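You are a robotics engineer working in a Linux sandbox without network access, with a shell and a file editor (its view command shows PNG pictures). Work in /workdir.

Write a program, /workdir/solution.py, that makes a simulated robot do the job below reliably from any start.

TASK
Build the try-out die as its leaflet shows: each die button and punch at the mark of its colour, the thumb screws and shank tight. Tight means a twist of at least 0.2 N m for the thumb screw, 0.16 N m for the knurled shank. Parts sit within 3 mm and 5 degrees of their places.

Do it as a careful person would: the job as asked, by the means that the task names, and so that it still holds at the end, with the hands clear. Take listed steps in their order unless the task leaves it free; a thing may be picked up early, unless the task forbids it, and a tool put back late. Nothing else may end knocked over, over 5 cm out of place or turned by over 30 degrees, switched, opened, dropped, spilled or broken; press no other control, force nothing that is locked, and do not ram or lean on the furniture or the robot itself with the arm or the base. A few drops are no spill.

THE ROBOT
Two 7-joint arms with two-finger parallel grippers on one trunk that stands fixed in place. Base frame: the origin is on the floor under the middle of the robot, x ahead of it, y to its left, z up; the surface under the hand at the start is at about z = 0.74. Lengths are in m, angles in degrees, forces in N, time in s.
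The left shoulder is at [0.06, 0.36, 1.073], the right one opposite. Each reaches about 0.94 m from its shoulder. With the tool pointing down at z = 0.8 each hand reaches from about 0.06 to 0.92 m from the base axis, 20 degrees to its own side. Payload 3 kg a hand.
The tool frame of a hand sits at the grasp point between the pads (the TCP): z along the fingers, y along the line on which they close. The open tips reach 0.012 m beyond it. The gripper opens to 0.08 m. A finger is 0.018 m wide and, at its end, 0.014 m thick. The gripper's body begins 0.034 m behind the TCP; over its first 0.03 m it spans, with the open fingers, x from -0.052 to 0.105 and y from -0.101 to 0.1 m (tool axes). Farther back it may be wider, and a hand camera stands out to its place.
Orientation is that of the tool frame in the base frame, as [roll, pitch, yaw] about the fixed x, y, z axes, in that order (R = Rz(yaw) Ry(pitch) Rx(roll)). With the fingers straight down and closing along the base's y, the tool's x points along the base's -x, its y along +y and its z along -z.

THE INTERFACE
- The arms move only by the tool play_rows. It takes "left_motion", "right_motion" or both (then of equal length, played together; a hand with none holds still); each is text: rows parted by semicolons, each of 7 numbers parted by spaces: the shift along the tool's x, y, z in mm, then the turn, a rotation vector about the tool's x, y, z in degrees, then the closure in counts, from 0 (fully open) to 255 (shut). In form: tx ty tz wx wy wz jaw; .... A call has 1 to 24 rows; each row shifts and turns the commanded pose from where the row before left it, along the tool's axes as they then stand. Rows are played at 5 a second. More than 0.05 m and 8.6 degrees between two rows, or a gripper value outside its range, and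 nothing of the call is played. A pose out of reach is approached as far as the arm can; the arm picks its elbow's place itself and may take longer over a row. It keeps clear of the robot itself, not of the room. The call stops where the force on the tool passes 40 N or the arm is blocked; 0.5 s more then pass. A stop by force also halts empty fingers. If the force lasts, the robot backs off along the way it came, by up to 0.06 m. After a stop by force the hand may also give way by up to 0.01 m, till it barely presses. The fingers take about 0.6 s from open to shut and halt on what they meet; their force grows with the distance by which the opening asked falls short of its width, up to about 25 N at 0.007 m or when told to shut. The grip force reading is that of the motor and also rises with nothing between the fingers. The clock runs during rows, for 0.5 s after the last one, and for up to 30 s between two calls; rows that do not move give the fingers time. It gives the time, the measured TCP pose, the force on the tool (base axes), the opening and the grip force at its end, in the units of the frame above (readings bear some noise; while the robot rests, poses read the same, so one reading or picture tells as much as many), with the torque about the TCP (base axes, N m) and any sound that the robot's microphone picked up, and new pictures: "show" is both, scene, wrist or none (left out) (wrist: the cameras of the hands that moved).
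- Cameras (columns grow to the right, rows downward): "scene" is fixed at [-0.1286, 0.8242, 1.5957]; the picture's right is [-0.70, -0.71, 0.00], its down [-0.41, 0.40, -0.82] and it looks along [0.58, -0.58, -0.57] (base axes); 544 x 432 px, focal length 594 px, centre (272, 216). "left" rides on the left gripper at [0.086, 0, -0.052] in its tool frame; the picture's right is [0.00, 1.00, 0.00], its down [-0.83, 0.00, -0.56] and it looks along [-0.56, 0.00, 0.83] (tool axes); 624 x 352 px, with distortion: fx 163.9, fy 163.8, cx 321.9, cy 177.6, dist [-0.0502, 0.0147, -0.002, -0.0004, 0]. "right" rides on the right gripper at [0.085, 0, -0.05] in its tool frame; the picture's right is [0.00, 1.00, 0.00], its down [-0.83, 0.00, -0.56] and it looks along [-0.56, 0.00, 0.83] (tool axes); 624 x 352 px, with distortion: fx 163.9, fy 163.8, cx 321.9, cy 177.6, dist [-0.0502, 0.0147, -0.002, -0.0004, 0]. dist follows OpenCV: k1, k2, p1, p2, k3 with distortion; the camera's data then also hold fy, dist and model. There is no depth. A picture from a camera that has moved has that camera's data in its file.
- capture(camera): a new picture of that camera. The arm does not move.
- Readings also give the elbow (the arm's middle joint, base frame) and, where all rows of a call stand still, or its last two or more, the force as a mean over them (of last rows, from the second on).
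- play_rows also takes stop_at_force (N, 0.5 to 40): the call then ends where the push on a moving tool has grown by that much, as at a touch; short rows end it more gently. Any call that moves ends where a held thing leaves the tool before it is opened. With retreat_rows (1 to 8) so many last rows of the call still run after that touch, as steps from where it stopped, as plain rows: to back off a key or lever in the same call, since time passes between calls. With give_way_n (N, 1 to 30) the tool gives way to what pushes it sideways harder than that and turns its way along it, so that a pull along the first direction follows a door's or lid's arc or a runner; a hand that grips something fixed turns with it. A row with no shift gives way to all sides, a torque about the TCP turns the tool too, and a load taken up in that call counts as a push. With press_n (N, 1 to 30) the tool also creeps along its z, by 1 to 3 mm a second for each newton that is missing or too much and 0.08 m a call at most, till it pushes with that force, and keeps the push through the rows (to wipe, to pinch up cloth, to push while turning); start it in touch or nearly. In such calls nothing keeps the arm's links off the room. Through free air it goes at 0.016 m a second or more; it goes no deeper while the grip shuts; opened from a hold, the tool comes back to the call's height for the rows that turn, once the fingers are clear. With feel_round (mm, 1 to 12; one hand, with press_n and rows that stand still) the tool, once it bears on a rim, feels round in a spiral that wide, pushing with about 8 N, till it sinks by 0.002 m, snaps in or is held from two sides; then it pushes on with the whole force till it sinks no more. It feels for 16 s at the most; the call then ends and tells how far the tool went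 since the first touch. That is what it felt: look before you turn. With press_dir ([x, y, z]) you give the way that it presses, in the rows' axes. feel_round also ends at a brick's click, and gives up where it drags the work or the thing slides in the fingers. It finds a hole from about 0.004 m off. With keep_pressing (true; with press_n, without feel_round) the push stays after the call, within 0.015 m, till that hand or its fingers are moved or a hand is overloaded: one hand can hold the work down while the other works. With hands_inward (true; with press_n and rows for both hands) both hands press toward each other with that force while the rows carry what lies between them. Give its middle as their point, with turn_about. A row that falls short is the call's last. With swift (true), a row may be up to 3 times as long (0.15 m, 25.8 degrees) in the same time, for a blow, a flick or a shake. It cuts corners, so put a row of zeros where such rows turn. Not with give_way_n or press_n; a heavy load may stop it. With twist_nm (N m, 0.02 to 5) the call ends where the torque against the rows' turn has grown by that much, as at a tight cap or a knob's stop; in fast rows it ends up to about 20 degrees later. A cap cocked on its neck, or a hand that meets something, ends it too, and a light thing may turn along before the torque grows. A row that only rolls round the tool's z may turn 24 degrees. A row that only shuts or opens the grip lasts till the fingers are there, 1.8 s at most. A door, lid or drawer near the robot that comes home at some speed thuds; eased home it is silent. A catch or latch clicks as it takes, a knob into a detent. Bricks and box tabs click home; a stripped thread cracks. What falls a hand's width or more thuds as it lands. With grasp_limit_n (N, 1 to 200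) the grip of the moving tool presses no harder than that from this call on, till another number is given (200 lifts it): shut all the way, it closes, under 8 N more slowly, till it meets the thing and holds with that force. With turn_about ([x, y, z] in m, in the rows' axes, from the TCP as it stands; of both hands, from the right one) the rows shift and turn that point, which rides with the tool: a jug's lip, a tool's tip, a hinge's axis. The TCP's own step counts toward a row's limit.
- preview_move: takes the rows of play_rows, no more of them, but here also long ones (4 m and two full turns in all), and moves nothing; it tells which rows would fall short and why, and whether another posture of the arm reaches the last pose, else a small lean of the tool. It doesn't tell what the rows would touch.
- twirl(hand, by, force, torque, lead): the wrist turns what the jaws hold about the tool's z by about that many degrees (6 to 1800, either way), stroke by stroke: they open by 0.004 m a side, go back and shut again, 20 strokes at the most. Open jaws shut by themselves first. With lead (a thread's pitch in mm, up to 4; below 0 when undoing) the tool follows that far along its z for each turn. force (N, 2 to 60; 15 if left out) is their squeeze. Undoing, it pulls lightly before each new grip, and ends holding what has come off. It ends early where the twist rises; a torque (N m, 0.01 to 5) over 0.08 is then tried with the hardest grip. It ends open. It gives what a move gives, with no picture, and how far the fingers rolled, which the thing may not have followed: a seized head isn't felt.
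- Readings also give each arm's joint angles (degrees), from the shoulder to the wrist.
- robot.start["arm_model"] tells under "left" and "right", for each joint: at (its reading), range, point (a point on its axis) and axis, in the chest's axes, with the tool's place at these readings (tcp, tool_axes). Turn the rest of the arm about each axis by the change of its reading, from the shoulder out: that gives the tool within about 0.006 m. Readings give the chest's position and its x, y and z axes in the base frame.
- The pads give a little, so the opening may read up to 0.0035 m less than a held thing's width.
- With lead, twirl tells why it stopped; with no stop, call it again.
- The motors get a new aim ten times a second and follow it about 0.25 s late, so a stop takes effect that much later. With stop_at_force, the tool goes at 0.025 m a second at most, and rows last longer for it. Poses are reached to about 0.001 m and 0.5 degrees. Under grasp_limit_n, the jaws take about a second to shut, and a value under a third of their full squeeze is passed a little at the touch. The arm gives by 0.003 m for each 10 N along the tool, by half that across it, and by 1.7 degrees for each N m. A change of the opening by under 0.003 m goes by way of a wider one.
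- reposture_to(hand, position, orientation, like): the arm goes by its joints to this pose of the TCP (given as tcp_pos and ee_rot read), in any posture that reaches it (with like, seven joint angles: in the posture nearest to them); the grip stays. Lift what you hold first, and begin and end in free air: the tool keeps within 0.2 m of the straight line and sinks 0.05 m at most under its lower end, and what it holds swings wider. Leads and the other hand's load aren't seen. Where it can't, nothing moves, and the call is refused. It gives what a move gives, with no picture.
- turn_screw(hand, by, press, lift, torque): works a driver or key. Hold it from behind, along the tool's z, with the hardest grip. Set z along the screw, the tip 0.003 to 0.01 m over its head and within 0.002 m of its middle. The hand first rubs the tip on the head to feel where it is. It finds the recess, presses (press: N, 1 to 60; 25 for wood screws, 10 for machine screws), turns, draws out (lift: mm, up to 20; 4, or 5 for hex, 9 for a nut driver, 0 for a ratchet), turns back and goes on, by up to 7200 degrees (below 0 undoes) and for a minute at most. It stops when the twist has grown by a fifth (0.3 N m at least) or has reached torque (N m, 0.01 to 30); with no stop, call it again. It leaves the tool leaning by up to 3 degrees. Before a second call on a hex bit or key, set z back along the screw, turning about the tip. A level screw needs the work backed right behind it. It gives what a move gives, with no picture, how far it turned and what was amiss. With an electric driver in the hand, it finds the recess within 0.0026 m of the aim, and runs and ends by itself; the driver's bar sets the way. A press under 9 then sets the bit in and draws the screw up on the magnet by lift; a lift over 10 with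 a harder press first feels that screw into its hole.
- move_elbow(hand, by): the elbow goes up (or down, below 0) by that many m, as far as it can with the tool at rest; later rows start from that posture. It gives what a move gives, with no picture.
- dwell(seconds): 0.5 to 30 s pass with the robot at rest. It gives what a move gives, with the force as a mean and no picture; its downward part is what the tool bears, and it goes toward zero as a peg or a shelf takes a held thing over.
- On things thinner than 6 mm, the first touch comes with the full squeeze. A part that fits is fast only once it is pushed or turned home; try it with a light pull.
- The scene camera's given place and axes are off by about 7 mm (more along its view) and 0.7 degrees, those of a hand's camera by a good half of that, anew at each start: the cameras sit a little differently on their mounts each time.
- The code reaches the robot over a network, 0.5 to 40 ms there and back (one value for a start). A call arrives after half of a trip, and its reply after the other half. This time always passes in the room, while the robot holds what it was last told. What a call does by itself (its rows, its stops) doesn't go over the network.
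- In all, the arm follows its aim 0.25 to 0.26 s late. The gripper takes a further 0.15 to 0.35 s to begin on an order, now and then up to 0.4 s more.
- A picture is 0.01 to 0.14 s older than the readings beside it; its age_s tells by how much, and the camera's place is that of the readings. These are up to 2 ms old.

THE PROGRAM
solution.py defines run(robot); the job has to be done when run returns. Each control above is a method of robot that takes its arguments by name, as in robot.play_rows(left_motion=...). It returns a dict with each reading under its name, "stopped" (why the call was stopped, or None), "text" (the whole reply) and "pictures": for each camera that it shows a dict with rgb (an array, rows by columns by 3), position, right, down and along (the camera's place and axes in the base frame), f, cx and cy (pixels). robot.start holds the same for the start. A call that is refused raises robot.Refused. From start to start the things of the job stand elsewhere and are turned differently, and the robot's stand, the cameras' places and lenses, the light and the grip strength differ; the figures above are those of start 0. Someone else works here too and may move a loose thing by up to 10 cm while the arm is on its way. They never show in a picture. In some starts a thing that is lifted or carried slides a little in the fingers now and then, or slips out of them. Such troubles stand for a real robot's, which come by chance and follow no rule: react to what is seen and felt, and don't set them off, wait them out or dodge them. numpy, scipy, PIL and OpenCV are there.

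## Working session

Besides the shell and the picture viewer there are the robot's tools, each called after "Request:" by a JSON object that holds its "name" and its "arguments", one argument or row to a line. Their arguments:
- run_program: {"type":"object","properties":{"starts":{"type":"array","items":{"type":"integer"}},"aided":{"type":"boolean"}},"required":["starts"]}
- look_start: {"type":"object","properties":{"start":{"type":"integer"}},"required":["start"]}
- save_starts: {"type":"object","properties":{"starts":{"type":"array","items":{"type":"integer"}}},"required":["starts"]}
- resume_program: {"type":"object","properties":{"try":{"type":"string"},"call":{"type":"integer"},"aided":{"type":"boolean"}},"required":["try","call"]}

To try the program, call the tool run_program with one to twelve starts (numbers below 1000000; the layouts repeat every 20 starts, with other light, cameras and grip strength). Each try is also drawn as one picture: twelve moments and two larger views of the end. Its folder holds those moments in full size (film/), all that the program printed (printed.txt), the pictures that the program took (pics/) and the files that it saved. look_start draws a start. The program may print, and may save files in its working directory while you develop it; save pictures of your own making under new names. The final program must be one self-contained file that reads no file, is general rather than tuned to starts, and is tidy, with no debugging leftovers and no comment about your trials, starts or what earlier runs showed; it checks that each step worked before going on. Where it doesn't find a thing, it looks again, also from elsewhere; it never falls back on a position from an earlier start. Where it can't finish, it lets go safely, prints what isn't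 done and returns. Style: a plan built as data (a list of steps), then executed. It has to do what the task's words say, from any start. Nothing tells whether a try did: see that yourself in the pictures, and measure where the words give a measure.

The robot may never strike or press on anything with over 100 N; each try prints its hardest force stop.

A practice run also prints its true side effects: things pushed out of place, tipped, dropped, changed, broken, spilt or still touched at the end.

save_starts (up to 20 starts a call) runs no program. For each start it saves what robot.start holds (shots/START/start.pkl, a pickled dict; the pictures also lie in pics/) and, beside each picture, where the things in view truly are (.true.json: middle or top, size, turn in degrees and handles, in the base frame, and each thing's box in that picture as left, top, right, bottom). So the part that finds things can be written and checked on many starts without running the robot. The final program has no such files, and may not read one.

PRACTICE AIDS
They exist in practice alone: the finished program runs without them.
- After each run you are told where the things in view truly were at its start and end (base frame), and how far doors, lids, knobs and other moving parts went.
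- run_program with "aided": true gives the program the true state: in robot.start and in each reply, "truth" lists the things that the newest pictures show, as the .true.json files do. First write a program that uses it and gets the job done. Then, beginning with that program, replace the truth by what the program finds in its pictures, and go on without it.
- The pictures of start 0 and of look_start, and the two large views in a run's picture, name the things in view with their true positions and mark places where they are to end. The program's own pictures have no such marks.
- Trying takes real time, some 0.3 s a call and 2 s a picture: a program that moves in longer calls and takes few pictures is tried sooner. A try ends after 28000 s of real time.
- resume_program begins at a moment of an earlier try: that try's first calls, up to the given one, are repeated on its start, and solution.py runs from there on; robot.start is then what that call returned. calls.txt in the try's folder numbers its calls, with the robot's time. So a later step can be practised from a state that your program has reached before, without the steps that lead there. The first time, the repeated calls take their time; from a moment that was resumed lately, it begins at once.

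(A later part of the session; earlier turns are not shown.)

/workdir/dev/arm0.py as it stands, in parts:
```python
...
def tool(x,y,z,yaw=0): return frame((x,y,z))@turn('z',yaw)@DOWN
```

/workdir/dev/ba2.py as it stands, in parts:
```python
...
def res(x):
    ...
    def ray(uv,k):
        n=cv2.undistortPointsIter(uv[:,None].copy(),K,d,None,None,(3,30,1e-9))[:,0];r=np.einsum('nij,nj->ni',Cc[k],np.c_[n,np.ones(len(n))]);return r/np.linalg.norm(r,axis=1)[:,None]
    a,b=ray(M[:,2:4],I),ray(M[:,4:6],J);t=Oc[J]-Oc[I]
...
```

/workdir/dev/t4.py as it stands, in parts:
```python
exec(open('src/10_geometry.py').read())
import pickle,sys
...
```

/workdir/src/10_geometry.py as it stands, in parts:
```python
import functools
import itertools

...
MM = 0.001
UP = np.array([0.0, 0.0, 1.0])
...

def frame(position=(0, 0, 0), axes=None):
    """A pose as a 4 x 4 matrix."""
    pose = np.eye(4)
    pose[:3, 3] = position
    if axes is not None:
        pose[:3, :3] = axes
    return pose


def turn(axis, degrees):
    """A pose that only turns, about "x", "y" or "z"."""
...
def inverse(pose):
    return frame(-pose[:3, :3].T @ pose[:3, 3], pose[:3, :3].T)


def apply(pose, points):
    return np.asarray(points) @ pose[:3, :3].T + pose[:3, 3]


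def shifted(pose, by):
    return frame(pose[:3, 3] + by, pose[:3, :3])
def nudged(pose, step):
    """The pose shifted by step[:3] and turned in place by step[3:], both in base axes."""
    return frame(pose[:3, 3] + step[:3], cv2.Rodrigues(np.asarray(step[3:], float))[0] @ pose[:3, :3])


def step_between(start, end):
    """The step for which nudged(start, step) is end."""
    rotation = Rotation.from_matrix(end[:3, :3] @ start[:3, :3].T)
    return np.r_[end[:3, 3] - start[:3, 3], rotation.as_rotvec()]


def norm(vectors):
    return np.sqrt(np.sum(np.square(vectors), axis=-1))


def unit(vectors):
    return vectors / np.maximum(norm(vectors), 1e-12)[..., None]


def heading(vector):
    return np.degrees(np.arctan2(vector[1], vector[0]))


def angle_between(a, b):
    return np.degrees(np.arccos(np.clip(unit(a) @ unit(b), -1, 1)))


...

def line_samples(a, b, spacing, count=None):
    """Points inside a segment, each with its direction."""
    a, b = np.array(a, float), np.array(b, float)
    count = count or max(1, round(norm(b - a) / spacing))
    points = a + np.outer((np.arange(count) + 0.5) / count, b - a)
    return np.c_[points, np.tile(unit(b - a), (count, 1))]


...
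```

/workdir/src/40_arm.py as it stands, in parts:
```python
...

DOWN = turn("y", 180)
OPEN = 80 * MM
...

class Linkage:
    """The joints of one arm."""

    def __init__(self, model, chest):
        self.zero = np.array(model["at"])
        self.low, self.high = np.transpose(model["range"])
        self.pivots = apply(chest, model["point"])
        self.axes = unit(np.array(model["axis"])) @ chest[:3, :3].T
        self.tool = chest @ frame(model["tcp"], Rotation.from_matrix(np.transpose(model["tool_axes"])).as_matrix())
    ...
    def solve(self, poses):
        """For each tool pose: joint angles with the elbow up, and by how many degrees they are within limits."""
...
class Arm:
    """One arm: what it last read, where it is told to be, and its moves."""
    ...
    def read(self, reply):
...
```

View /workdir/view/a.png

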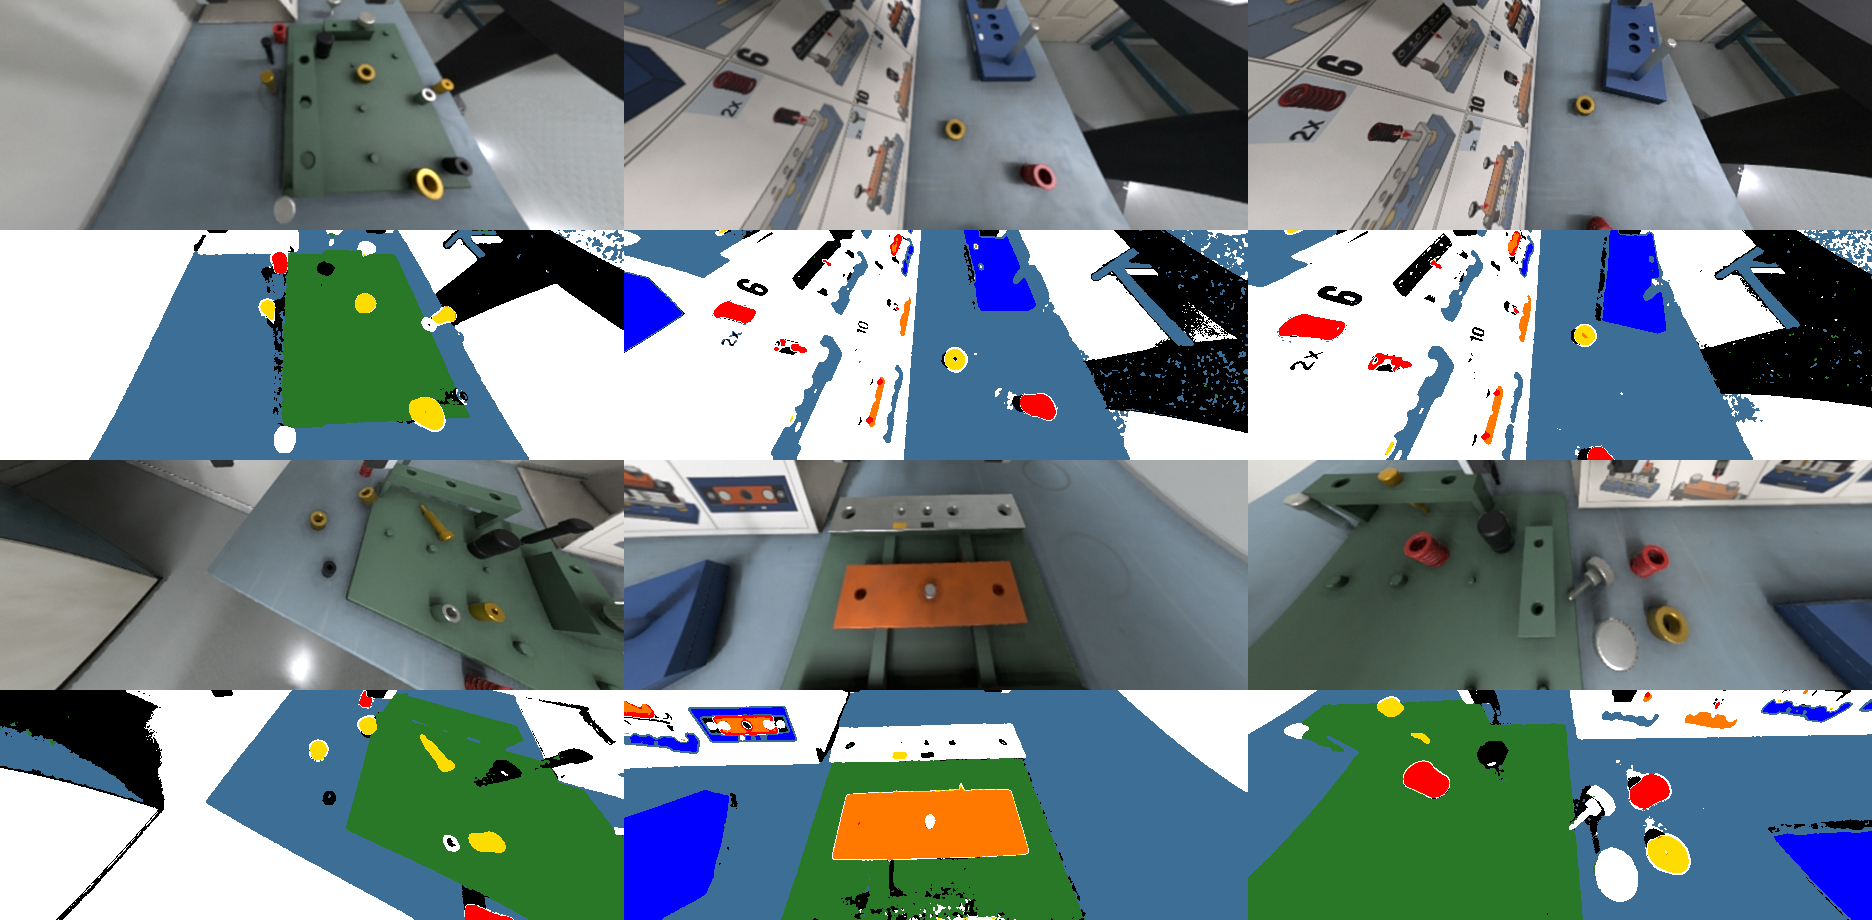

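```bash
cd /workdir; python - <<'E'
s=open('src/10_geometry.py').read()
s=s[:s.index('def line_samples')]
s=s.replace('''def apply(pose, points):
    return np.asarray(points) @ pose[:3, :3].T + pose[:3, 3]
''','''def apply(pose, points):
    """The points as the pose carries them; with a stack of poses, one set of points for each."""
    shift = pose[:3, 3] if pose.ndim == 2 else pose[:, None, :3, 3]
    return np.asarray(points) @ np.swapaxes(pose[..., :3, :3], -1, -2) + shift
''')
s+='''def spread(low, high, spacing):
    """The middles of the equal pieces, each about `spacing` long, into which a span is cut."""
    count = max(1, round((high - low) / spacing))
    return low + (np.arange(count) + 0.5) / count * (high - low)


def line_samples(a, b, spacing):
    """Points inside a segment, each with its direction."""
    along = np.subtract(b, a)
    return [(*(a + unit(along) * run), *unit(along)) for run in spread(0, norm(along), spacing)]


def circle_samples(x, y, z, radius):
    """Points on a level circle, each with its tangent."""
    a = np.arange(20) * np.pi / 10
    return np.c_[x + radius * np.cos(a), y + radius * np.sin(a), z + 0 * a, -np.sin(a), np.cos(a), 0 * a]


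def box_distance(gaps):
    """The signed distance of a point that is this far outside each of a few crossed slabs."""
    return np.sqrt(sum(np.maximum(gap, 0) ** 2 for gap in gaps)) + np.minimum(functools.reduce(np.maximum, gaps), 0)


class Shape:
    """A rigid body of boxes and upright cylinders, with upright holes and flat marks. Given in mm.

    boxes and marks: (x0, x1, y0, y1, z0, z1); rounds and holes: (x, y, z0, z1, radius).
    """

    def __init__(self, boxes=(), rounds=(), holes=(), marks=(), spacing=3.0):
        self.boxes, self.marks = np.reshape(boxes, (-1, 3, 2)) * MM, np.reshape(marks, (-1, 3, 2)) * MM
        self.rounds, self.holes = np.reshape(rounds, (-1, 5)) * MM, np.reshape(holes, (-1, 5)) * MM
        self.spacing = spacing * MM
        edges = [circle_samples(x, y, z, r) for x, y, z0, z1, r in (*self.rounds, *self.holes) for z in (z0, z1)]
        for box in (*self.boxes, *self.marks):
            for a, b in itertools.combinations(sorted(set(itertools.product(*box))), 2):
                if np.count_nonzero(np.subtract(a, b)) == 1:
                    edges.append(line_samples(a, b, self.spacing))
        self.edges = np.vstack(edges)
        corners = [corner for box in self.boxes for corner in itertools.product(*box)]
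        self.hull = np.vstack([self.edges[:, :3], np.reshape(corners, (-1, 3))])
        self.low, self.high = self.hull.min(0), self.hull.max(0)
        self.middle, self.size = (self.low + self.high) / 2, self.high - self.low
        self.reach = norm(self.hull - self.middle).max()

    @functools.cached_property
    def skin(self):
        """Points spread evenly over the outside, and the normal at each."""
        samples = []
        for box, axis, side in itertools.product(self.boxes, range(3), range(2)):
            spans = [[box[k, side]] if k == axis else spread(*box[k], self.spacing) for k in range(3)]
            samples += [(*point, *np.eye(3)[axis] * (2 * side - 1)) for point in itertools.product(*spans)]
        for x, y, z0, z1, radius in self.rounds:
            rings = [(radius, z, 1, 0) for z in spread(z0, z1, self.spacing)]
            rings += [(r, z, 0, up) for r in spread(0, radius, self.spacing) for z, up in ((z0, -1), (z1, 1))]
            samples += [(x + r * np.cos(a), y + r * np.sin(a), z, out * np.cos(a), out * np.sin(a), up)
                        for r, z, out, up in rings for a in spread(0, 2 * np.pi, self.spacing / r) + z / MM]
        points, normals = np.hsplit(np.array(samples), 2)
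        outside = (self.distance(points + normals * MM / 10) > 0) & (self.distance(points - normals * MM / 10) < 0)
        return points[outside], normals[outside]

    def hit(self, eye, rays, grow=0.0):
        """At which multiple of each ray from the eye the body is first met (inf: never). Holes count as filled."""
        rays = np.ascontiguousarray(rays.T) + 1e-12

        def slab(axis, low, high):
            a, b = (low - grow - eye[axis]) / rays[axis], (high + grow - eye[axis]) / rays[axis]
            return np.minimum(a, b), np.maximum(a, b)

        def tube(x, y, radius):
            off, flat = eye[:2] - (x, y), rays[0] ** 2 + rays[1] ** 2
            nearest = -(off @ rays[:2]) / flat
            half = np.sqrt(np.maximum(nearest ** 2 - (off @ off - (radius + grow) ** 2) / flat, 0))
            return nearest - half, nearest + half

        first = np.full(rays.shape[1], np.inf)
        for spans in itertools.chain(([slab(axis, *box[axis]) for axis in range(3)] for box in self.boxes),
                                     ([tube(x, y, r), slab(2, z0, z1)] for x, y, z0, z1, r in self.rounds)):
            enter = functools.reduce(np.maximum, [span[0] for span in spans])
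            leave = functools.reduce(np.minimum, [span[1] for span in spans])
            first = np.where((enter < leave) & (leave > 0), np.minimum(first, enter), first)
        return first

    def distance(self, points, limit=np.inf):
        """The distance of each point from the body, below 0 inside, up to a limit."""
        points = np.ascontiguousarray(np.moveaxis(points, -1, 0))
        low, high = points.reshape(3, -1).min(1) - limit, points.reshape(3, -1).max(1) + limit

        def from_rounds(rounds):
            for x, y, z0, z1, r in rounds:
                if low[0] < x + r and x - r < high[0] and low[1] < y + r and y - r < high[1] and low[2] < z1:
                    yield box_distance([np.hypot(points[0] - x, points[1] - y) - r,
                                        np.maximum(z0 - points[2], points[2] - z1)])

        boxes = [box_distance([np.maximum(a - along, along - b) for along, (a, b) in zip(points, box)])
                 for box in self.boxes[np.all((self.boxes[..., 1] > low) & (self.boxes[..., 0] < high), 1)]]
        nearest = functools.reduce(np.minimum, [*boxes, *from_rounds(self.rounds)], np.full(points.shape[1:], limit))
        for hole in from_rounds(self.holes + np.array([0, 0, -MM, 3 * MM, 0])):
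            nearest = np.maximum(nearest, -hole)
        return nearest

    def outline(self, eye):
        """The edge points, with tangents, that an eye at this place can see."""
        samples = [self.edges]
        for x, y, z0, z1, radius in self.rounds:
            off = eye[:2] - (x, y)
            if norm(off) > 1.5 * radius:
                for side in (-1, 1):
                    a = np.arctan2(off[1], off[0]) + side * np.arccos(radius / norm(off))
                    foot = (x + radius * np.cos(a), y + radius * np.sin(a))
                    samples.append(line_samples((*foot, z0), (*foot, z1), self.spacing))
        samples = np.vstack(samples)
        return samples[self.hit(eye, samples[:, :3] - eye, -0.05 * MM) > 1]


class Body:
    """A kind of thing at a pose in the base frame."""

    def __init__(self, kind, pose):
        self.kind, self.shape, self.pose = kind, kind.shape, pose

    @property
    def middle(self):
        return apply(self.pose, self.shape.middle)

    @property
    def hull(self):
        return apply(self.pose, self.shape.hull)

    @property
    def tilt(self):
        return angle_between(self.pose[:3, 2], UP)

    def hit(self, eye, rays, grow=0.0):
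        """How far each ray of length 1 runs from the eye to the body (inf: it misses)."""
        first = np.full(len(rays), np.inf, np.float32)
        to_middle = (self.middle - eye).astype(rays.dtype)
        near = to_middle @ to_middle - (rays @ to_middle) ** 2 < (self.shape.reach + 2 * grow) ** 2
        if near.any():
            first[near] = self.shape.hit(apply(inverse(self.pose), eye), rays[near] @ self.pose[:3, :3], grow)
        return first

    def distance(self, points, limit=np.inf):
        return self.shape.distance(apply(inverse(self.pose), points), limit)

    def outline(self, eye):
        samples = self.shape.outline(apply(inverse(self.pose), eye))
        return apply(self.pose, samples[:, :3]), samples[:, 3:] @ self.pose[:3, :3].T
'''
s=s.replace("import functools\n","import dataclasses\nimport functools\n")
open('src/10_geometry.py','w').write(s)
s=open('src/40_arm.py').read()
s=s[:s.index('DOWN = turn')]+s[s.index('class Linkage'):]
open('src/40_arm.py','w').write(s)
E
cat > src/20_things.py <<'E'


# ------------------------------------------------------------------ the things of the job

SLATE, GREEN, BLUE, GOLD, ORANGE, RED, BLACK, SILVER = range(8)


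@dataclasses.dataclass(frozen=True, eq=False)
class Kind:
    """A kind of thing. A part stands on z = 0 the way up that it is fitted."""

    name: str
    colour: int
    shape: Shape
    band: tuple = ()          # between which heights (mm) the fingers hold it
    ends_alike: bool = False  # it may be fitted either way up
    stands: bool = True       # it stands safely on a flat place

    @property
    def is_round(self):
        return not len(self.shape.boxes)


def button(name, colour, bore):
    shape = Shape(rounds=[(0, 0, 0, 20, 8)], holes=[(0, 0, 0, 20, bore)], spacing=2.5)
    return Kind(f"{name} die button", colour, shape, (0, 20), ends_alike=True)


def punch(name, colour, tip):
    shape = Shape(rounds=[(0, 0, 0, 14, tip), (0, 0, 14, 51, 5.5), (0, 0, 51, 59, 7.5)], spacing=2.5)
    return Kind(f"{name} punch", colour, shape, (51, 59), stands=False)


BUTTONS = button("gold", GOLD, 2.8), button("black", BLACK, 4), button("silver", SILVER, 5)
PUNCHES = punch("gold", GOLD, 2.5), punch("black", BLACK, 3.5), punch("silver", SILVER, 4.5)
COLLAR = Kind("brass collar", GOLD, Shape(rounds=[(0, 0, 0, 16, 12)], holes=[(0, 0, 0, 16, 7)]), (0, 16), True)
SPRING = Kind("die spring", RED, Shape(rounds=[(0, 0, 0, 30, 10.8)], holes=[(0, 0, 0, 30, 7)]), (0, 30), True)
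SCREW = Kind("thumb screw", SILVER, Shape(rounds=[(0, 0, 0, 24, 3), (0, 0, 24, 32, 6.5), (0, 0, 32, 42, 12.5)],
                                          spacing=2.5), (32, 42), stands=False)
SHANK = Kind("knurled shank", BLACK, Shape(rounds=[(0, 0, 0, 40, 12.5)], holes=[(0, 0, 0, 12, 5)]), (0, 40))

STATIONS, POSTS, SCREW_HOLES = (-25, 0, 25), (-76, 76), (-48, 48)
SHOE = Kind("die shoe", BLUE, Shape(
    boxes=[(-100, 100, -40, 40, 0, 22)], rounds=[(x, 0, 22, 103, 6) for x in POSTS],
    holes=[(x, 0, 14, 22, 8.9) for x in STATIONS], marks=[(x - 6, x + 6, -33, -27, 22, 22) for x in STATIONS],
    spacing=5))
GUIDE_PLATE = Kind("guide plate", SILVER, Shape(
    boxes=[(-90, 90, -20, 20, 0, 10)], holes=[(x, 0, 0, 10, r) for x, r in zip(POSTS + STATIONS, (7, 7, 3.9, 4.9, 5.9))],
    marks=[(x - 6, x + 6, -18, -12, 10, 10) for x in STATIONS[:2]], spacing=5), (0, 10))
PUNCH_PLATE = Kind("punch plate", BLACK, Shape(
    boxes=[(-90, 90, -20, 20, 0, 12)],
    holes=[(x, 0, 0, 12, 7) for x in POSTS + STATIONS] + [(x, 0, 0, 12, 4.3) for x in SCREW_HOLES], spacing=5), (0, 12))
TOP_PLATE = Kind("top plate", ORANGE, Shape(
    boxes=[(-62, 62, -20, 20, 0, 16)], rounds=[(0, 0, 16, 26, 4)],
    holes=[(x, 0, 0, 9, 9) for x in STATIONS] + [(x, 0, 0, 16, 4.1) for x in SCREW_HOLES], spacing=5), (0, 16))

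BENCH_Z = 0.74
BENCH = Kind("bench", SLATE, Shape(boxes=[(-210, 210, -620, 620, -30, 0)], spacing=25))
BENCH_IN_VIEW = Kind("bench", SLATE, Shape(
    boxes=[(-210, 10, -620, 620, -1, 0), (10, 210, -620, -400, -1, 0), (10, 210, 400, 620, -1, 0)], spacing=20))
WALLS = Kind("walls and shelf", SILVER, Shape(
    boxes=[(225, 400, -800, 900, -300, 900), (-800, 400, -800, -632, -300, 900), (115, 225, -380, 290, 310, 480)],
    spacing=200))
LEAFLET = Kind("leaflet", SILVER, Shape(boxes=[(0, 1, -210, 210, 0, 297)], spacing=10))
LEAFLET_STAND = Kind("leaflet", SILVER, Shape(boxes=[(0, 190, -210, 210, 0, 297)], spacing=10))
LEAFLET_ON_BENCH = frame((0.02, 0, 0)) @ turn("y", 32)
TRAY = Kind("parts tray", GREEN, Shape(
    boxes=[(-100, 100, -120, 120, 0, 12), (63, 87, -35, 115, 47, 65), (63, 87, -35, -27, 12, 47),
           (63, 87, 107, 115, 12, 47), (-40, 40, -102, -78, 12, 38)],
    rounds=[(x, y, 12, 18, 3) for x, y in ((0, 95), (0, 36), (0, -26), (-72, -93), (-72, -45), (-72, 50), (-72, 95))],
    holes=[(75, y, 47, 65, 6.6) for y in (-10, 40, 90)] + [(x, -90, 13, 38, 3.9) for x in (-24, 24)], spacing=7))
BOARD = Kind("plate board", GREEN, Shape(
    boxes=[(-110, 110, -80, 80, 0, 12), (-100, 100, -40, -30, 12, 22), (-100, 100, 30, 40, 12, 22)], spacing=7))

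DOWN = turn("y", 180)
OPEN = 80 * MM
PALM = Kind("hand", SILVER, Shape(
    boxes=[(-23, 23, -103, 103, -60, -34), (-32, 32, -103, 103, -100, -60), (-52, -23, -17, 17, -83, -46),
           (72, 110, -14, 14, -84, -49), (30, 80, -8, 8, -100, -66)], rounds=[(0, 0, -270, -100, 48)], spacing=8))


@functools.lru_cache(maxsize=None)
def fingers(opening_mm):
    half = opening_mm / 2
    return Kind("fingers", BLACK, Shape(
        boxes=[(-9, 9, half, half + 14, -7, 12), (-11, 11, half + 6, half + 25, -34, -7),
               (-9, 9, -half - 14, -half, -7, 12), (-11, 11, -half - 25, -half - 6, -34, -7)]))
E
cat > src/30_vision.py <<'E'


# ------------------------------------------------------------------ pictures

def colours_in(rgb):
    red, green, blue = np.moveaxis(np.log(cv2.GaussianBlur(rgb, (0, 0), 0.7) + 6), -1, 0)
    tint = red - green + 1j * (blue - green + 0.02)
    hue, strength = np.degrees(np.angle(tint)) % 360, np.abs(tint)
    warm = (hue > 255) | (hue < 40)
    vivid = warm & (strength > 0.25)
    dark = rgb.max(-1) < 62
    label = np.select(
        [vivid & (hue > 255) & (hue < 298), vivid & (hue > 255) & (hue < 335), vivid, (hue < 150) & (strength > 0.27),
         dark & (strength < 0.13), (strength < 0.07) | warm, hue > 185],
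        [GOLD, ORANGE, RED, BLUE, BLACK, SILVER, GREEN], SLATE)
    return (label.ravel() == np.arange(8)[:, None]).astype(np.float16)


class Camera:
    """A hand camera: its lens, and where it sits on the tool."""

    def __init__(self, picture, tool):
        self.focal, self.centre = np.array([picture["f"], picture["fy"]]), np.array([picture["cx"], picture["cy"]])
        self.distortion = np.array(picture["dist"], float)
        axes = Rotation.from_matrix(np.transpose([picture[key] for key in ("right", "down", "along")])).as_matrix()
        self.mount = inverse(tool) @ frame(picture["position"], axes)
        self.rows, self.columns = picture["rgb"].shape[:2]
        pixels = np.indices((self.rows, self.columns))[::-1].reshape(2, -1).T
        flat = cv2.undistortPoints(((pixels - self.centre) / self.focal)[:, None], np.eye(3), self.distortion)[:, 0]
        self.rays = unit(np.c_[flat, np.ones(len(flat))]).astype(np.float32)

    def project(self, points):
        """The pixel (column, row) of each point in the camera's frame."""
        depth = np.maximum(points[..., 2], MM)
        x, y = np.clip(points[..., 0] / depth, -3, 3), np.clip(points[..., 1] / depth, -3, 3)
        k1, k2, p1, p2, k3 = self.distortion
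        r2 = x * x + y * y
        radial = 1 + r2 * (k1 + r2 * (k2 + r2 * k3)) + 2 * p1 * y + 2 * p2 * x
        return np.stack([x * radial + p2 * r2, y * radial + p1 * r2], -1) * self.focal + self.centre


class View:
    """One picture of a hand camera. Its colours are balanced on the white body of the hand."""

    def __init__(self, picture, camera, tool, opening):
        self.camera, self.tool = camera, tool
        self.fingers = Body(fingers(round(opening / MM)), tool)
        rgb = picture["rgb"].astype(np.float32)
        white = np.median(rgb[-14:, camera.columns // 3:-camera.columns // 3] + 1, axis=(0, 1))
        self.rgb = rgb * (120 / np.median(rgb + 1) * white.mean() / white)
        self.light = (self.rgb / 120) ** 2.2

    @functools.cached_property
    def colours(self):
        return colours_in(self.rgb)

    @property
    def pose(self):
        return self.tool @ self.camera.mount

    @property
    def eye(self):
        return self.pose[:3, 3]

    def project(self, points):
        return self.camera.project(apply(inverse(self.pose), points))

    def frames(self, pixels):
        """Which of these pixels lie inside the picture."""
        columns, rows = pixels[..., 0], pixels[..., 1]
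        return (columns > 20) & (columns < self.camera.columns - 20) & (rows > 3) & (rows < self.camera.rows - 3)

    def behind_hand(self, rays):
        """How far each ray runs till it meets the camera's own hand (inf: it passes)."""
        return np.where(rays @ self.tool[:3, 2] < 0.33, 0, self.fingers.hit(self.eye, rays, 1.5 * MM))

    def light_at(self, pixels):
        return cv2.remap(self.light, pixels.astype(np.float32), None, cv2.INTER_CUBIC)


class Backdrop:
    """A view with the known bodies drawn into it: whatever differs from them is something new in front."""

    def __init__(self, view, bodies):
        self.view, self.eye = view, view.eye
        self.rays = view.camera.rays @ view.pose[:3, :3].T.astype(np.float32)
        self.depth = view.behind_hand(self.rays)
        self.colour = np.full(len(self.rays), SILVER, np.uint8)
        self.maps = {}
        for body in bodies:
            self.add(body)

    def add(self, body):
        depth = body.hit(self.eye, self.rays, 1.5 * MM if body.kind.band else 0)
        nearer = depth < self.depth
        self.depth[nearer], self.colour[nearer] = depth[nearer], body.kind.colour
        self.maps = {}

    def evidence(self, points, colour):
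        """For each point: whether it is in sight, and how its pixel speaks for (1) or against (-1) that colour."""
        if colour not in self.maps:
            wanted = self.view.colours[colour].astype(np.float32)
            known = np.take_along_axis(self.view.colours, self.colour[None], 0)[0]
            self.maps[colour] = np.where(self.colour == colour, 0.3 * (wanted - 1), 1.3 * wanted - 0.7 * known - 0.3)
        pixels = self.view.project(points)
        seen = self.view.frames(pixels)
        index = ((pixels[..., 1] + 0.5).astype(int) * self.view.camera.columns + (pixels[..., 0] + 0.5).astype(int)) * seen
        seen &= norm(points - self.eye) < self.depth[index] + 3 * MM
        return seen & (self.colour[index] != colour), self.maps[colour][index] * seen


# ------------------------------------------------------------------ fitting shapes to pictures

def freedom(x=0.0, y=0.0, z=0.0, roll=0.0, pitch=0.0, yaw=0.0, axes=np.eye(3)):
    """The steps by which a pose may be off: mm along and degrees about the given axes, one to a row."""
    return np.r_[x * MM, y * MM, z * MM, np.radians([roll, pitch, yaw])][:, None] * np.kron(np.eye(2), axes.T)


MOUNT_FREEDOM = freedom(4, 4, 10, 0.7, 0.7, 0.7)


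def match_edges(view, body, others, span):
    """The body's edge points in a view, their normals, how far along them an edge is seen, and how clearly."""
    eye = view.eye
    points, tangents = body.outline(eye)
    rays, ranges = unit(points - eye), norm(points - eye)
    seen = view.frames(view.project(points)) & (view.behind_hand(rays) > ranges)
    for other in others:
        if other is not body and seen.any():
            seen &= other.hit(eye, rays) > ranges - 2 * MM
    if not seen.any():
        return np.zeros((0, 3)), np.zeros((0, 2)), np.zeros(0), np.zeros(0)
    points, pixels = points[seen], view.project(points[seen])
    normals = unit(view.project(points + tangents[seen] * MM / 10) - pixels)[:, ::-1] * (-1, 1)
    offsets = np.arange(-span - 1, span + 1.1, 0.5)
    light = view.light_at(pixels[:, None] + offsets[:, None] * normals[:, None])
    slope = norm(light[:, 2:] - light[:, :-2])
    before, here, after = slope[:, :-2], slope[:, 1:-1], slope[:, 2:]
    contrast = here / (norm(light[:, 2:-2]) + 0.15) * ((here > before) & (here >= after))
    best = np.arange(len(points)), np.argmax(contrast * np.exp(-(offsets[2:-2] / span) ** 2), 1)
    shift = 0.25 * (before - after)[best] / np.minimum((before - 2 * here + after)[best], -1e-9)
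    clarity = contrast[best] ** 2 / (contrast[best] ** 2 + 0.08 ** 2)
    return points, normals, offsets[2:-2][best[1]] + np.clip(shift, -0.25, 0.25), clarity


def align(groups, views, others, spans, cameras=()):
    """Moves each group of bodies, and the mounts of the given cameras, till the edges lie on those in the views.

    groups: pairs of (bodies that move as one, their freedom). spans: how many pixels are searched in each round.
    """
    freedoms = [free for _, free in groups] + [MOUNT_FREEDOM] * len(cameras)
    others = [*others, *(body for bodies, _ in groups for body in bodies)]
    total = np.zeros(6 * len(freedoms))
    for span in spans:
        normal, pull = np.eye(len(total)), -total
        for view, (index, (bodies, free)) in itertools.product(views, enumerate(groups)):
            for body in bodies:
                points, normals, offsets, clarity = match_edges(view, body, others, span)
                moved = view.project(points[:, None] + np.eye(3) * 1e-5) - view.project(points)[:, None]
                slope = np.einsum("nij,nj->ni", moved, normals) / 1e-5
                effect = np.zeros((len(points), len(freedoms), 6))
                effect[:, index] = np.c_[slope, np.cross(points - bodies[0].pose[:3, 3], slope)] @ free.T
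                if view.camera in cameras:
                    slope, local = slope @ view.pose[:3, :3], apply(inverse(view.pose), points)
                    column = len(groups) + cameras.index(view.camera)
                    effect[:, column] = -np.c_[slope, np.cross(local, slope)] @ MOUNT_FREEDOM.T
                effect = effect.reshape(len(points), len(total))
                weight = clarity / (1 + (offsets / (0.3 * span)) ** 2) / max(span / 1.5, 1) ** 2
                normal, pull = normal + effect.T @ (effect * weight[:, None]), pull + effect.T @ (weight * offsets)
        change = np.linalg.solve(normal, pull)
        total += change
        steps = [part @ free for part, free in zip(change.reshape(-1, 6), freedoms)]
        for (bodies, _), step in zip(groups, steps):
            motion = nudged(bodies[0].pose, step) @ inverse(bodies[0].pose)
            for body in bodies:
                body.pose = motion @ body.pose
        for camera, step in zip(cameras, steps[len(groups):]):
            camera.mount = camera.mount @ nudged(np.eye(4), step)


def coverage(kind, poses, backdrops):
    """For each pose: the area that shows the kind's colour less the area that does not, and the area in sight."""
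    points, normals = kind.shape.skin
    every = 1 + len(points) // 700
    points, normals = apply(poses, points[::every]), normals[::every] @ np.swapaxes(poses[:, :3, :3], 1, 2)
    score, whole = 0, 0
    for backdrop in backdrops:
        to_eye = unit(backdrop.eye - points)
        area = np.maximum(np.einsum("psk,psk->ps", to_eye, normals), 0)
        if kind.colour == SILVER:
            # Polished steel looks grey only where it mirrors the room above.
            area *= np.clip(0.6 + 1.5 * (2 * area * normals[..., 2] - to_eye[..., 2]), 0.05, 1)
        seen, value = backdrop.evidence(points, kind.colour)
        score, whole = score + np.sum(area * value, 1), whole + np.sum(area * seen, 1)
    patch = every * kind.shape.spacing ** 2 / len(backdrops)
    return score * patch, whole * patch


def sightings(colour, backdrops, grid, blur):
    """The places of a grid where the views agree on something new of that colour, the plainest first."""
    votes, voters = 0, 0.3
    for backdrop in backdrops:
        seen, value = backdrop.evidence(grid, colour)
        weight = np.minimum(0.25 / norm(grid - backdrop.eye), 1) ** 2
        votes, voters = votes + weight * value, voters + weight * seen
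    share = ndimage.gaussian_filter(np.maximum(votes / voters, 0), blur)
    peaks = (share == ndimage.maximum_filter(share, np.round(4 * np.array(blur) + 1).astype(int))) & (share > 0.08)
    return grid[peaks][np.argsort(-share[peaks])]


def best_pose(kind, seeds, free, backdrops, support, rounds=12):
    """Improves the likeliest of these poses by random trials. Gives the best one, with its score."""
    shape, dice = kind.shape, np.random.default_rng(0)

    def rate(poses):
        score = coverage(kind, poses, backdrops)[0]
        if support:
            points = apply(poses, shape.hull[::3])
            gap = np.min([body.distance(points, 20 * MM) for body in support], axis=(0, 2))
            score -= np.maximum(np.abs(gap) - MM, 0) * shape.reach
        return score

    scores = rate(seeds)
    order = np.argsort(-scores)[:6]
    poses, scores = seeds[order], scores[order]
    for size in np.geomspace(1, 0.08, rounds):
        steps = dice.normal(size=(len(poses) * 12, 6)) @ free * size
        tried = np.repeat(poses, 12, 0)
        middles = apply(tried, [shape.middle])[:, 0] + steps[:, :3]
        tried[:, :3, :3] = Rotation.from_rotvec(steps[:, 3:]).as_matrix() @ tried[:, :3, :3]
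        tried[:, :3, 3] = middles - tried[:, :3, :3] @ shape.middle
        rated = rate(tried).reshape(-1, 12)
        better = rated.max(1) > scores
        poses[better] = tried.reshape(-1, 12, 4, 4)[better, rated.argmax(1)[better]]
        scores = np.maximum(scores, rated.max(1))
        if size < 0.5:
            poses[scores.argmin()], scores[scores.argmin()] = poses[scores.argmax()], scores.max()
    return poses[scores.argmax()], scores.max()
E
cat > dev/load.py <<'E'
import glob,pickle,sys,time
for f in sorted(glob.glob('/workdir/src/*.py')): exec(compile(open(f).read(),f,'exec'))
np.set_printoptions(precision=2,suppress=True,linewidth=200)
class Fake: pass
def load(n,run='012'):
    D=pickle.load(open(glob.glob(f'/workdir/runs/{run}_start{n}/data.pkl')[0],'rb'));r=Fake();r.start=D['start'];arms={k:Arm(r,k) for k in('left','right')};views=[]
    for v in D['views']:
        p=dict(v['pic']);p['rgb']=cv2.imdecode(p['rgb'],1);w=View(p,arms[v['arm']].camera,v['tool'],v['width']);w.d=v;views.append(w)
    truth=[]
    for v in D['views']:
        for t in v['truth'] or []:
            if not any(norm(np.subtract(t['centre'],s['centre']))<.003 and s['name']==t['name'] for s in truth): truth.append(t)
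    return arms,views,truth
def overlay(v,bodies,sc=2,about=None,half=40,others=()):
    im=np.clip(v.rgb[...,::-1],0,255).astype('uint8');im=cv2.resize(im,None,fx=sc,fy=sc,interpolation=cv2.INTER_CUBIC)
    for b in bodies:
        X=match_edges(v,b,[*bodies,*others],2)[0]
        for u in (v.project(X)+0.5)*sc-0.5: cv2.circle(im,(int(round(u[0])),int(round(u[1]))),1 if sc>1 else 0,(255,0,255),-1)
    if about is not None:
        u=np.clip(v.project(about),half,(624-half,352-half)).astype(int);im=im[(u[1]-half)*sc:(u[1]+half)*sc,(u[0]-half)*sc:(u[0]+half)*sc]
    else: im=im[:250*sc]
    return im[::-1,::-1]
def grid(ims,cols):
    while len(ims)%cols: ims.append(ims[0]*0)
    return np.vstack([np.hstack(ims[i:i+cols]) for i in range(0,len(ims),cols)])
def pr(p): return '%s y%.1f t%.1f'%((p[:3,3]*1000).round(1),heading(p[:,1])-90,angle_between(p[:3,2],UP))
def mesh(x,y,z): return np.stack(np.meshgrid(x,y,z,indexing='ij'),-1)
E
cat > dev/t5.py <<'E'
exec(open('dev/load.py').read())
def flat(kind,backs,g,blur,n=2):
    seeds=np.array([frame((*p[:2],BENCH_Z))@turn('z',a) for p in sightings(kind.colour,backs,g,blur)[:n] for a in range(0,360,10)])
    r=kind.shape.reach/MM/8
    return Body(kind,best_pose(kind,seeds,freedom(r,r,yaw=6),backs,[],20)[0])
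def setup(n):
    arms,views,truth=load(n);t0=time.time()
    backs=[Backdrop(a.first_view,[]) for a in arms.values()]
    b=flat(BENCH_IN_VIEW,backs,mesh(np.arange(-.4,1.3,.02),np.arange(-1.3,1.3,.02),[BENCH_Z]),(12,12,0));bench=Body(BENCH,b.pose);first=b.pose
    sv=[v for v in views if v.d['tag']=='survey'];backs=[Backdrop(v,[bench,Body(LEAFLET_STAND,bench.pose@LEAFLET_ON_BENCH)]) for v in sv];fx=[]
    g=apply(bench.pose,mesh(np.arange(-.21,.21,.01),np.arange(-.62,.62,.01),[.015]))
    for k in (TRAY,BOARD,SHOE):
        fx.append(flat(k,backs,g,(6,6,0)))
        for q in backs:q.add(fx[-1])
    leaf=Body(LEAFLET,bench.pose@LEAFLET_ON_BENCH);m0=[a.camera.mount for a in arms.values()];t1=time.time()
    align([([b],freedom(10,10,yaw=3)) for b in fx],sv,[],(6,4,3,3,2,2,1.5,1.5),[a.camera for a in arms.values()])
    align([([bench],freedom(20,20,yaw=3))],sv,fx+[leaf],(10,6,4,2));leaf.pose=bench.pose@LEAFLET_ON_BENCH
    align([([leaf],freedom(15,15,0,3,3,3))],sv,fx,(12,8,6,4,2,2))
    print(n,'%.1f %.1f'%(t1-t0,time.time()-t1),'first',pr(first),'bench',pr(bench.pose),'leaf',pr(inverse(bench.pose)@leaf.pose),'tray',pr(inverse(bench.pose)@fx[0].pose))
    print('    board',pr(fx[1].pose),'shoe',pr(fx[2].pose),[(t['centre'][:2],t['yaw']) for t in truth if 'shoe' in t['name']],*[(step_between(np.eye(4),inverse(m)@a.camera.mount)*np.r_[[1000]*3,[57.3]*3]).round(1) for m,a in zip(m0,arms.values())],flush=True)
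    return arms,views,truth,[bench,leaf]+fx
if __name__=='__main__':
  for n in map(int,sys.argv[1:]):
    arms,views,truth,B=setup(n);sv=[v for v in views if v.d['tag']=='survey']
    pickle.dump(([a.camera.mount for a in arms.values()],[b.pose for b in B]),open(f'view/cal{n}.pkl','wb'))
  cv2.imwrite('view/a.png',grid([overlay(v,B,1) for v in sv[:12]],3))
E
python dev/t5.py 0 1 2 4 5 6 > /tmp/o1 & python dev/t5.py 7 8 9 10 11 3; wait; cat /tmp/o1
```

```text
7 7.4 0.8 first [ 715.3 -109.1  740. ] y1.2 t0.0 bench [ 719.6 -108.7  740. ] y0.1 t0.0 leaf [20.1  0.5  0. ] y0.2 t28.3 tray [-63.3 354.6   0. ] y-0.0 t0.0
    board [ 630.1 -432.3  740. ] y87.2 t0.0 shoe [ 614.2 -178.7  740. ] y-241.1 t0.0 [([0.614, -0.179], -61.0)] [ 1.9  1.  -1.  -0.3 -0.4 -0. ] [ 2.2 -1.   3.2 -0.2 -0.3  0.1]
8 5.5 0.7 first [ 715.  -147.8  740. ] y0.3 t0.0 bench [ 720.2 -140.9  740. ] y0.0 t0.0 leaf [19.  -3.1 -0. ] y-0.1 t31.2 tray [-65.2 329.5   0. ] y-0.1 t0.0
    board [ 625.8 -497.6  740. ] y86.7 t0.0 shoe [ 642.5 -244.8  740. ] y-73.6 t0.0 [([0.642, -0.245], 106.0)] [ 1.8  3.5 -2.7  0.4 -0.1 -0.3] [ 1.2  1.  -3.2 -0.2  0.1 -0.3]
9 5.1 0.8 first [707.4 -61.8 740. ] y-0.1 t0.0 bench [715.5 -64.6 740. ] y0.2 t0.0 leaf [26.2  4.7  0. ] y-0.3 t28.9 tray [-57.4 357.   -0. ] y-0.2 t0.0
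    board [ 660.7 -402.7  740. ] y86.9 t0.0 shoe [578.3 -98.7 740. ] y74.0 t0.0 [([0.578, -0.096], -104.0)] [ 1.7  2.6  0.1  0.1 -0.2  0.2] [ 2.  -2.   0.6 -0.6  0.2 -0.4]
10 5.2 0.7 first [ 714.4 -217.   740. ] y0.9 t0.0 bench [ 720.3 -220.5  740. ] y0.0 t0.0 leaf [18.8  9.2 -0. ] y0.0 t31.1 tray [-64.1 358.7   0. ] y-0.0 t0.0
    board [ 670.7 -551.7  740. ] y84.5 t0.0 shoe [ 622.5 -214.3  740. ] y-234.7 t0.0 [([0.623, -0.214], 125.0)] [ 3.2  0.1 -3.  -0.6 -0.1 -0.5] [-1.8  2.8  2.9 -0.3  0.5 -0.2]
11 5.0 0.7 first [ 714.6 -214.3  740. ] y-0.6 t0.0 bench [ 721. -219.  740.] y-0.2 t0.0 leaf [18.3  4.4  0. ] y-0.1 t29.9 tray [-65.4 359.4  -0. ] y0.1 t0.0
    board [ 640.1 -536.4  740. ] y89.6 t0.0 shoe [ 621.  -161.4  740. ] y-44.2 t0.0 [([0.621, -0.164], -44.0)] [-0.3  3.6 -2.5 -0.   0.4 -0.1] [ 0.8 -0.7 -3.6 -0.6 -0.3 -0.1]
3 4.2 0.6 first [ 401.4 -609.9  740. ] y-45.2 t0.0 bench [ 409.5 -610.2  740. ] y-45.3 t0.0 leaf [24.1 -1.9  0. ] y0.4 t31.5 tray [-61.9 332.7   0. ] y0.2 t0.0
    board [ 110.8 -818.8  740. ] y38.0 t0.0 shoe [ 280.4 -601.   740. ] y-125.7 t0.0 [([0.276, -0.598], 54.0)] [0. 0. 0. 0. 0. 0.] [-0.7 -0.1 -0.5 -0.1  0.2 -0.2]
0 7.7 0.7 first [ 718.  -105.2  740. ] y0.3 t0.0 bench [ 721.6 -109.2  740. ] y0.4 t0.0 leaf [19.5  4.3 -0. ] y-0.5 t29.4 tray [-61.4 350.9  -0. ] y-0.5 t0.0
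    board [ 673.  -448.9  740. ] y-269.8 t0.0 shoe [ 616.2 -176.1  740. ] y-110.9 t0.0 [([0.613, -0.175], 69.0)] [ 1.1  1.4  0.1 -0.2 -0.1 -0.4] [ 2.1  0.3 -2.5 -0.1 -0.3 -0.2]
1 5.7 0.8 first [ 709.1 -108.4  740. ] y0.0 t0.0 bench [ 719.2 -104.3  740. ] y0.0 t0.0 leaf [20.3 -2.1  0. ] y0.1 t28.8 tray [-63.4 343.5  -0. ] y0.1 t0.0
    board [ 659.8 -443.1  740. ] y-86.4 t0.0 shoe [ 625.  -124.9  740. ] y44.4 t0.0 [([0.625, -0.126], -136.0)] [ 3.   2.4 -3.5 -0.5 -0.2 -0.2] [ 1.4  4.7  4.   0.4 -0.3 -0.1]
2 5.0 0.8 first [ 719.5 -195.9  740. ] y-1.0 t0.0 bench [ 721.1 -193.2  740. ] y-0.2 t0.0 leaf [17.6 -3.9  0. ] y0.3 t30.8 tray [-72.4 340.1  -0. ] y-1.8 t0.0
    board [ 678.5 -534.6  740. ] y-269.5 t0.0 shoe [ 657.9 -281.   740. ] y-100.8 t0.0 [([0.658, -0.281], -101.0)] [ 1.5  0.5 -4.2 -0.4 -0.  -0.1] [ 2.5  3.6  1.3 -0.  -0.2 -0.5]
4 5.0 0.7 first [ 715.2 -114.1  740. ] y0.5 t0.0 bench [ 720.8 -115.7  740. ] y0.1 t0.0 leaf [24.   8.5  0. ] y-1.1 t28.9 tray [-64.  359.8  -0. ] y-0.6 t0.0
    board [ 643.6 -440.6  740. ] y88.5 t0.0 shoe [ 601.3 -171.8  740. ] y-88.8 t0.0 [([0.601, -0.172], 91.0)] [-3.3 -0.1 -1.5 -0.6  0.1  0.3] [-0.2 -1.  -5.7 -0.2 -0.1  0.3]
5 5.1 0.9 first [ 715. -139.  740.] y-0.7 t0.0 bench [ 719.3 -137.2  740. ] y-0.2 t0.0 leaf [20.9  1.1 -0. ] y0.5 t32.4 tray [-66.6 378.8   0. ] y1.0 t0.0
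    board [ 663.6 -445.5  740. ] y-83.4 t0.0 shoe [ 599.7 -159.   740. ] y-263.8 t0.0 [([0.601, -0.16], -84.0)] [ 3.8 -0.2 -0.7 -0.6 -0.7 -0.3] [ 1.1  1.6  3.3  0.2 -0.2  0. ]
6 4.7 0.6 first [715.2 -98.  740. ] y-0.1 t0.0 bench [721.6 -91.2 740. ] y0.1 t0.0 leaf [17.1 -4.2  0. ] y-0.1 t31.2 tray [-65.8 330.3   0. ] y-0.3 t0.0
    board [ 668.9 -439.6  740. ] y-269.0 t0.0 shoe [ 626.6 -164.4  740. ] y-64.8 t0.0 [([0.626, -0.164], 116.0)] [ 0.6  1.  -0.9  0.2  0.5  0.1] [-2.  -1.9 -2.1 -0.4  0.4  0.1]
```

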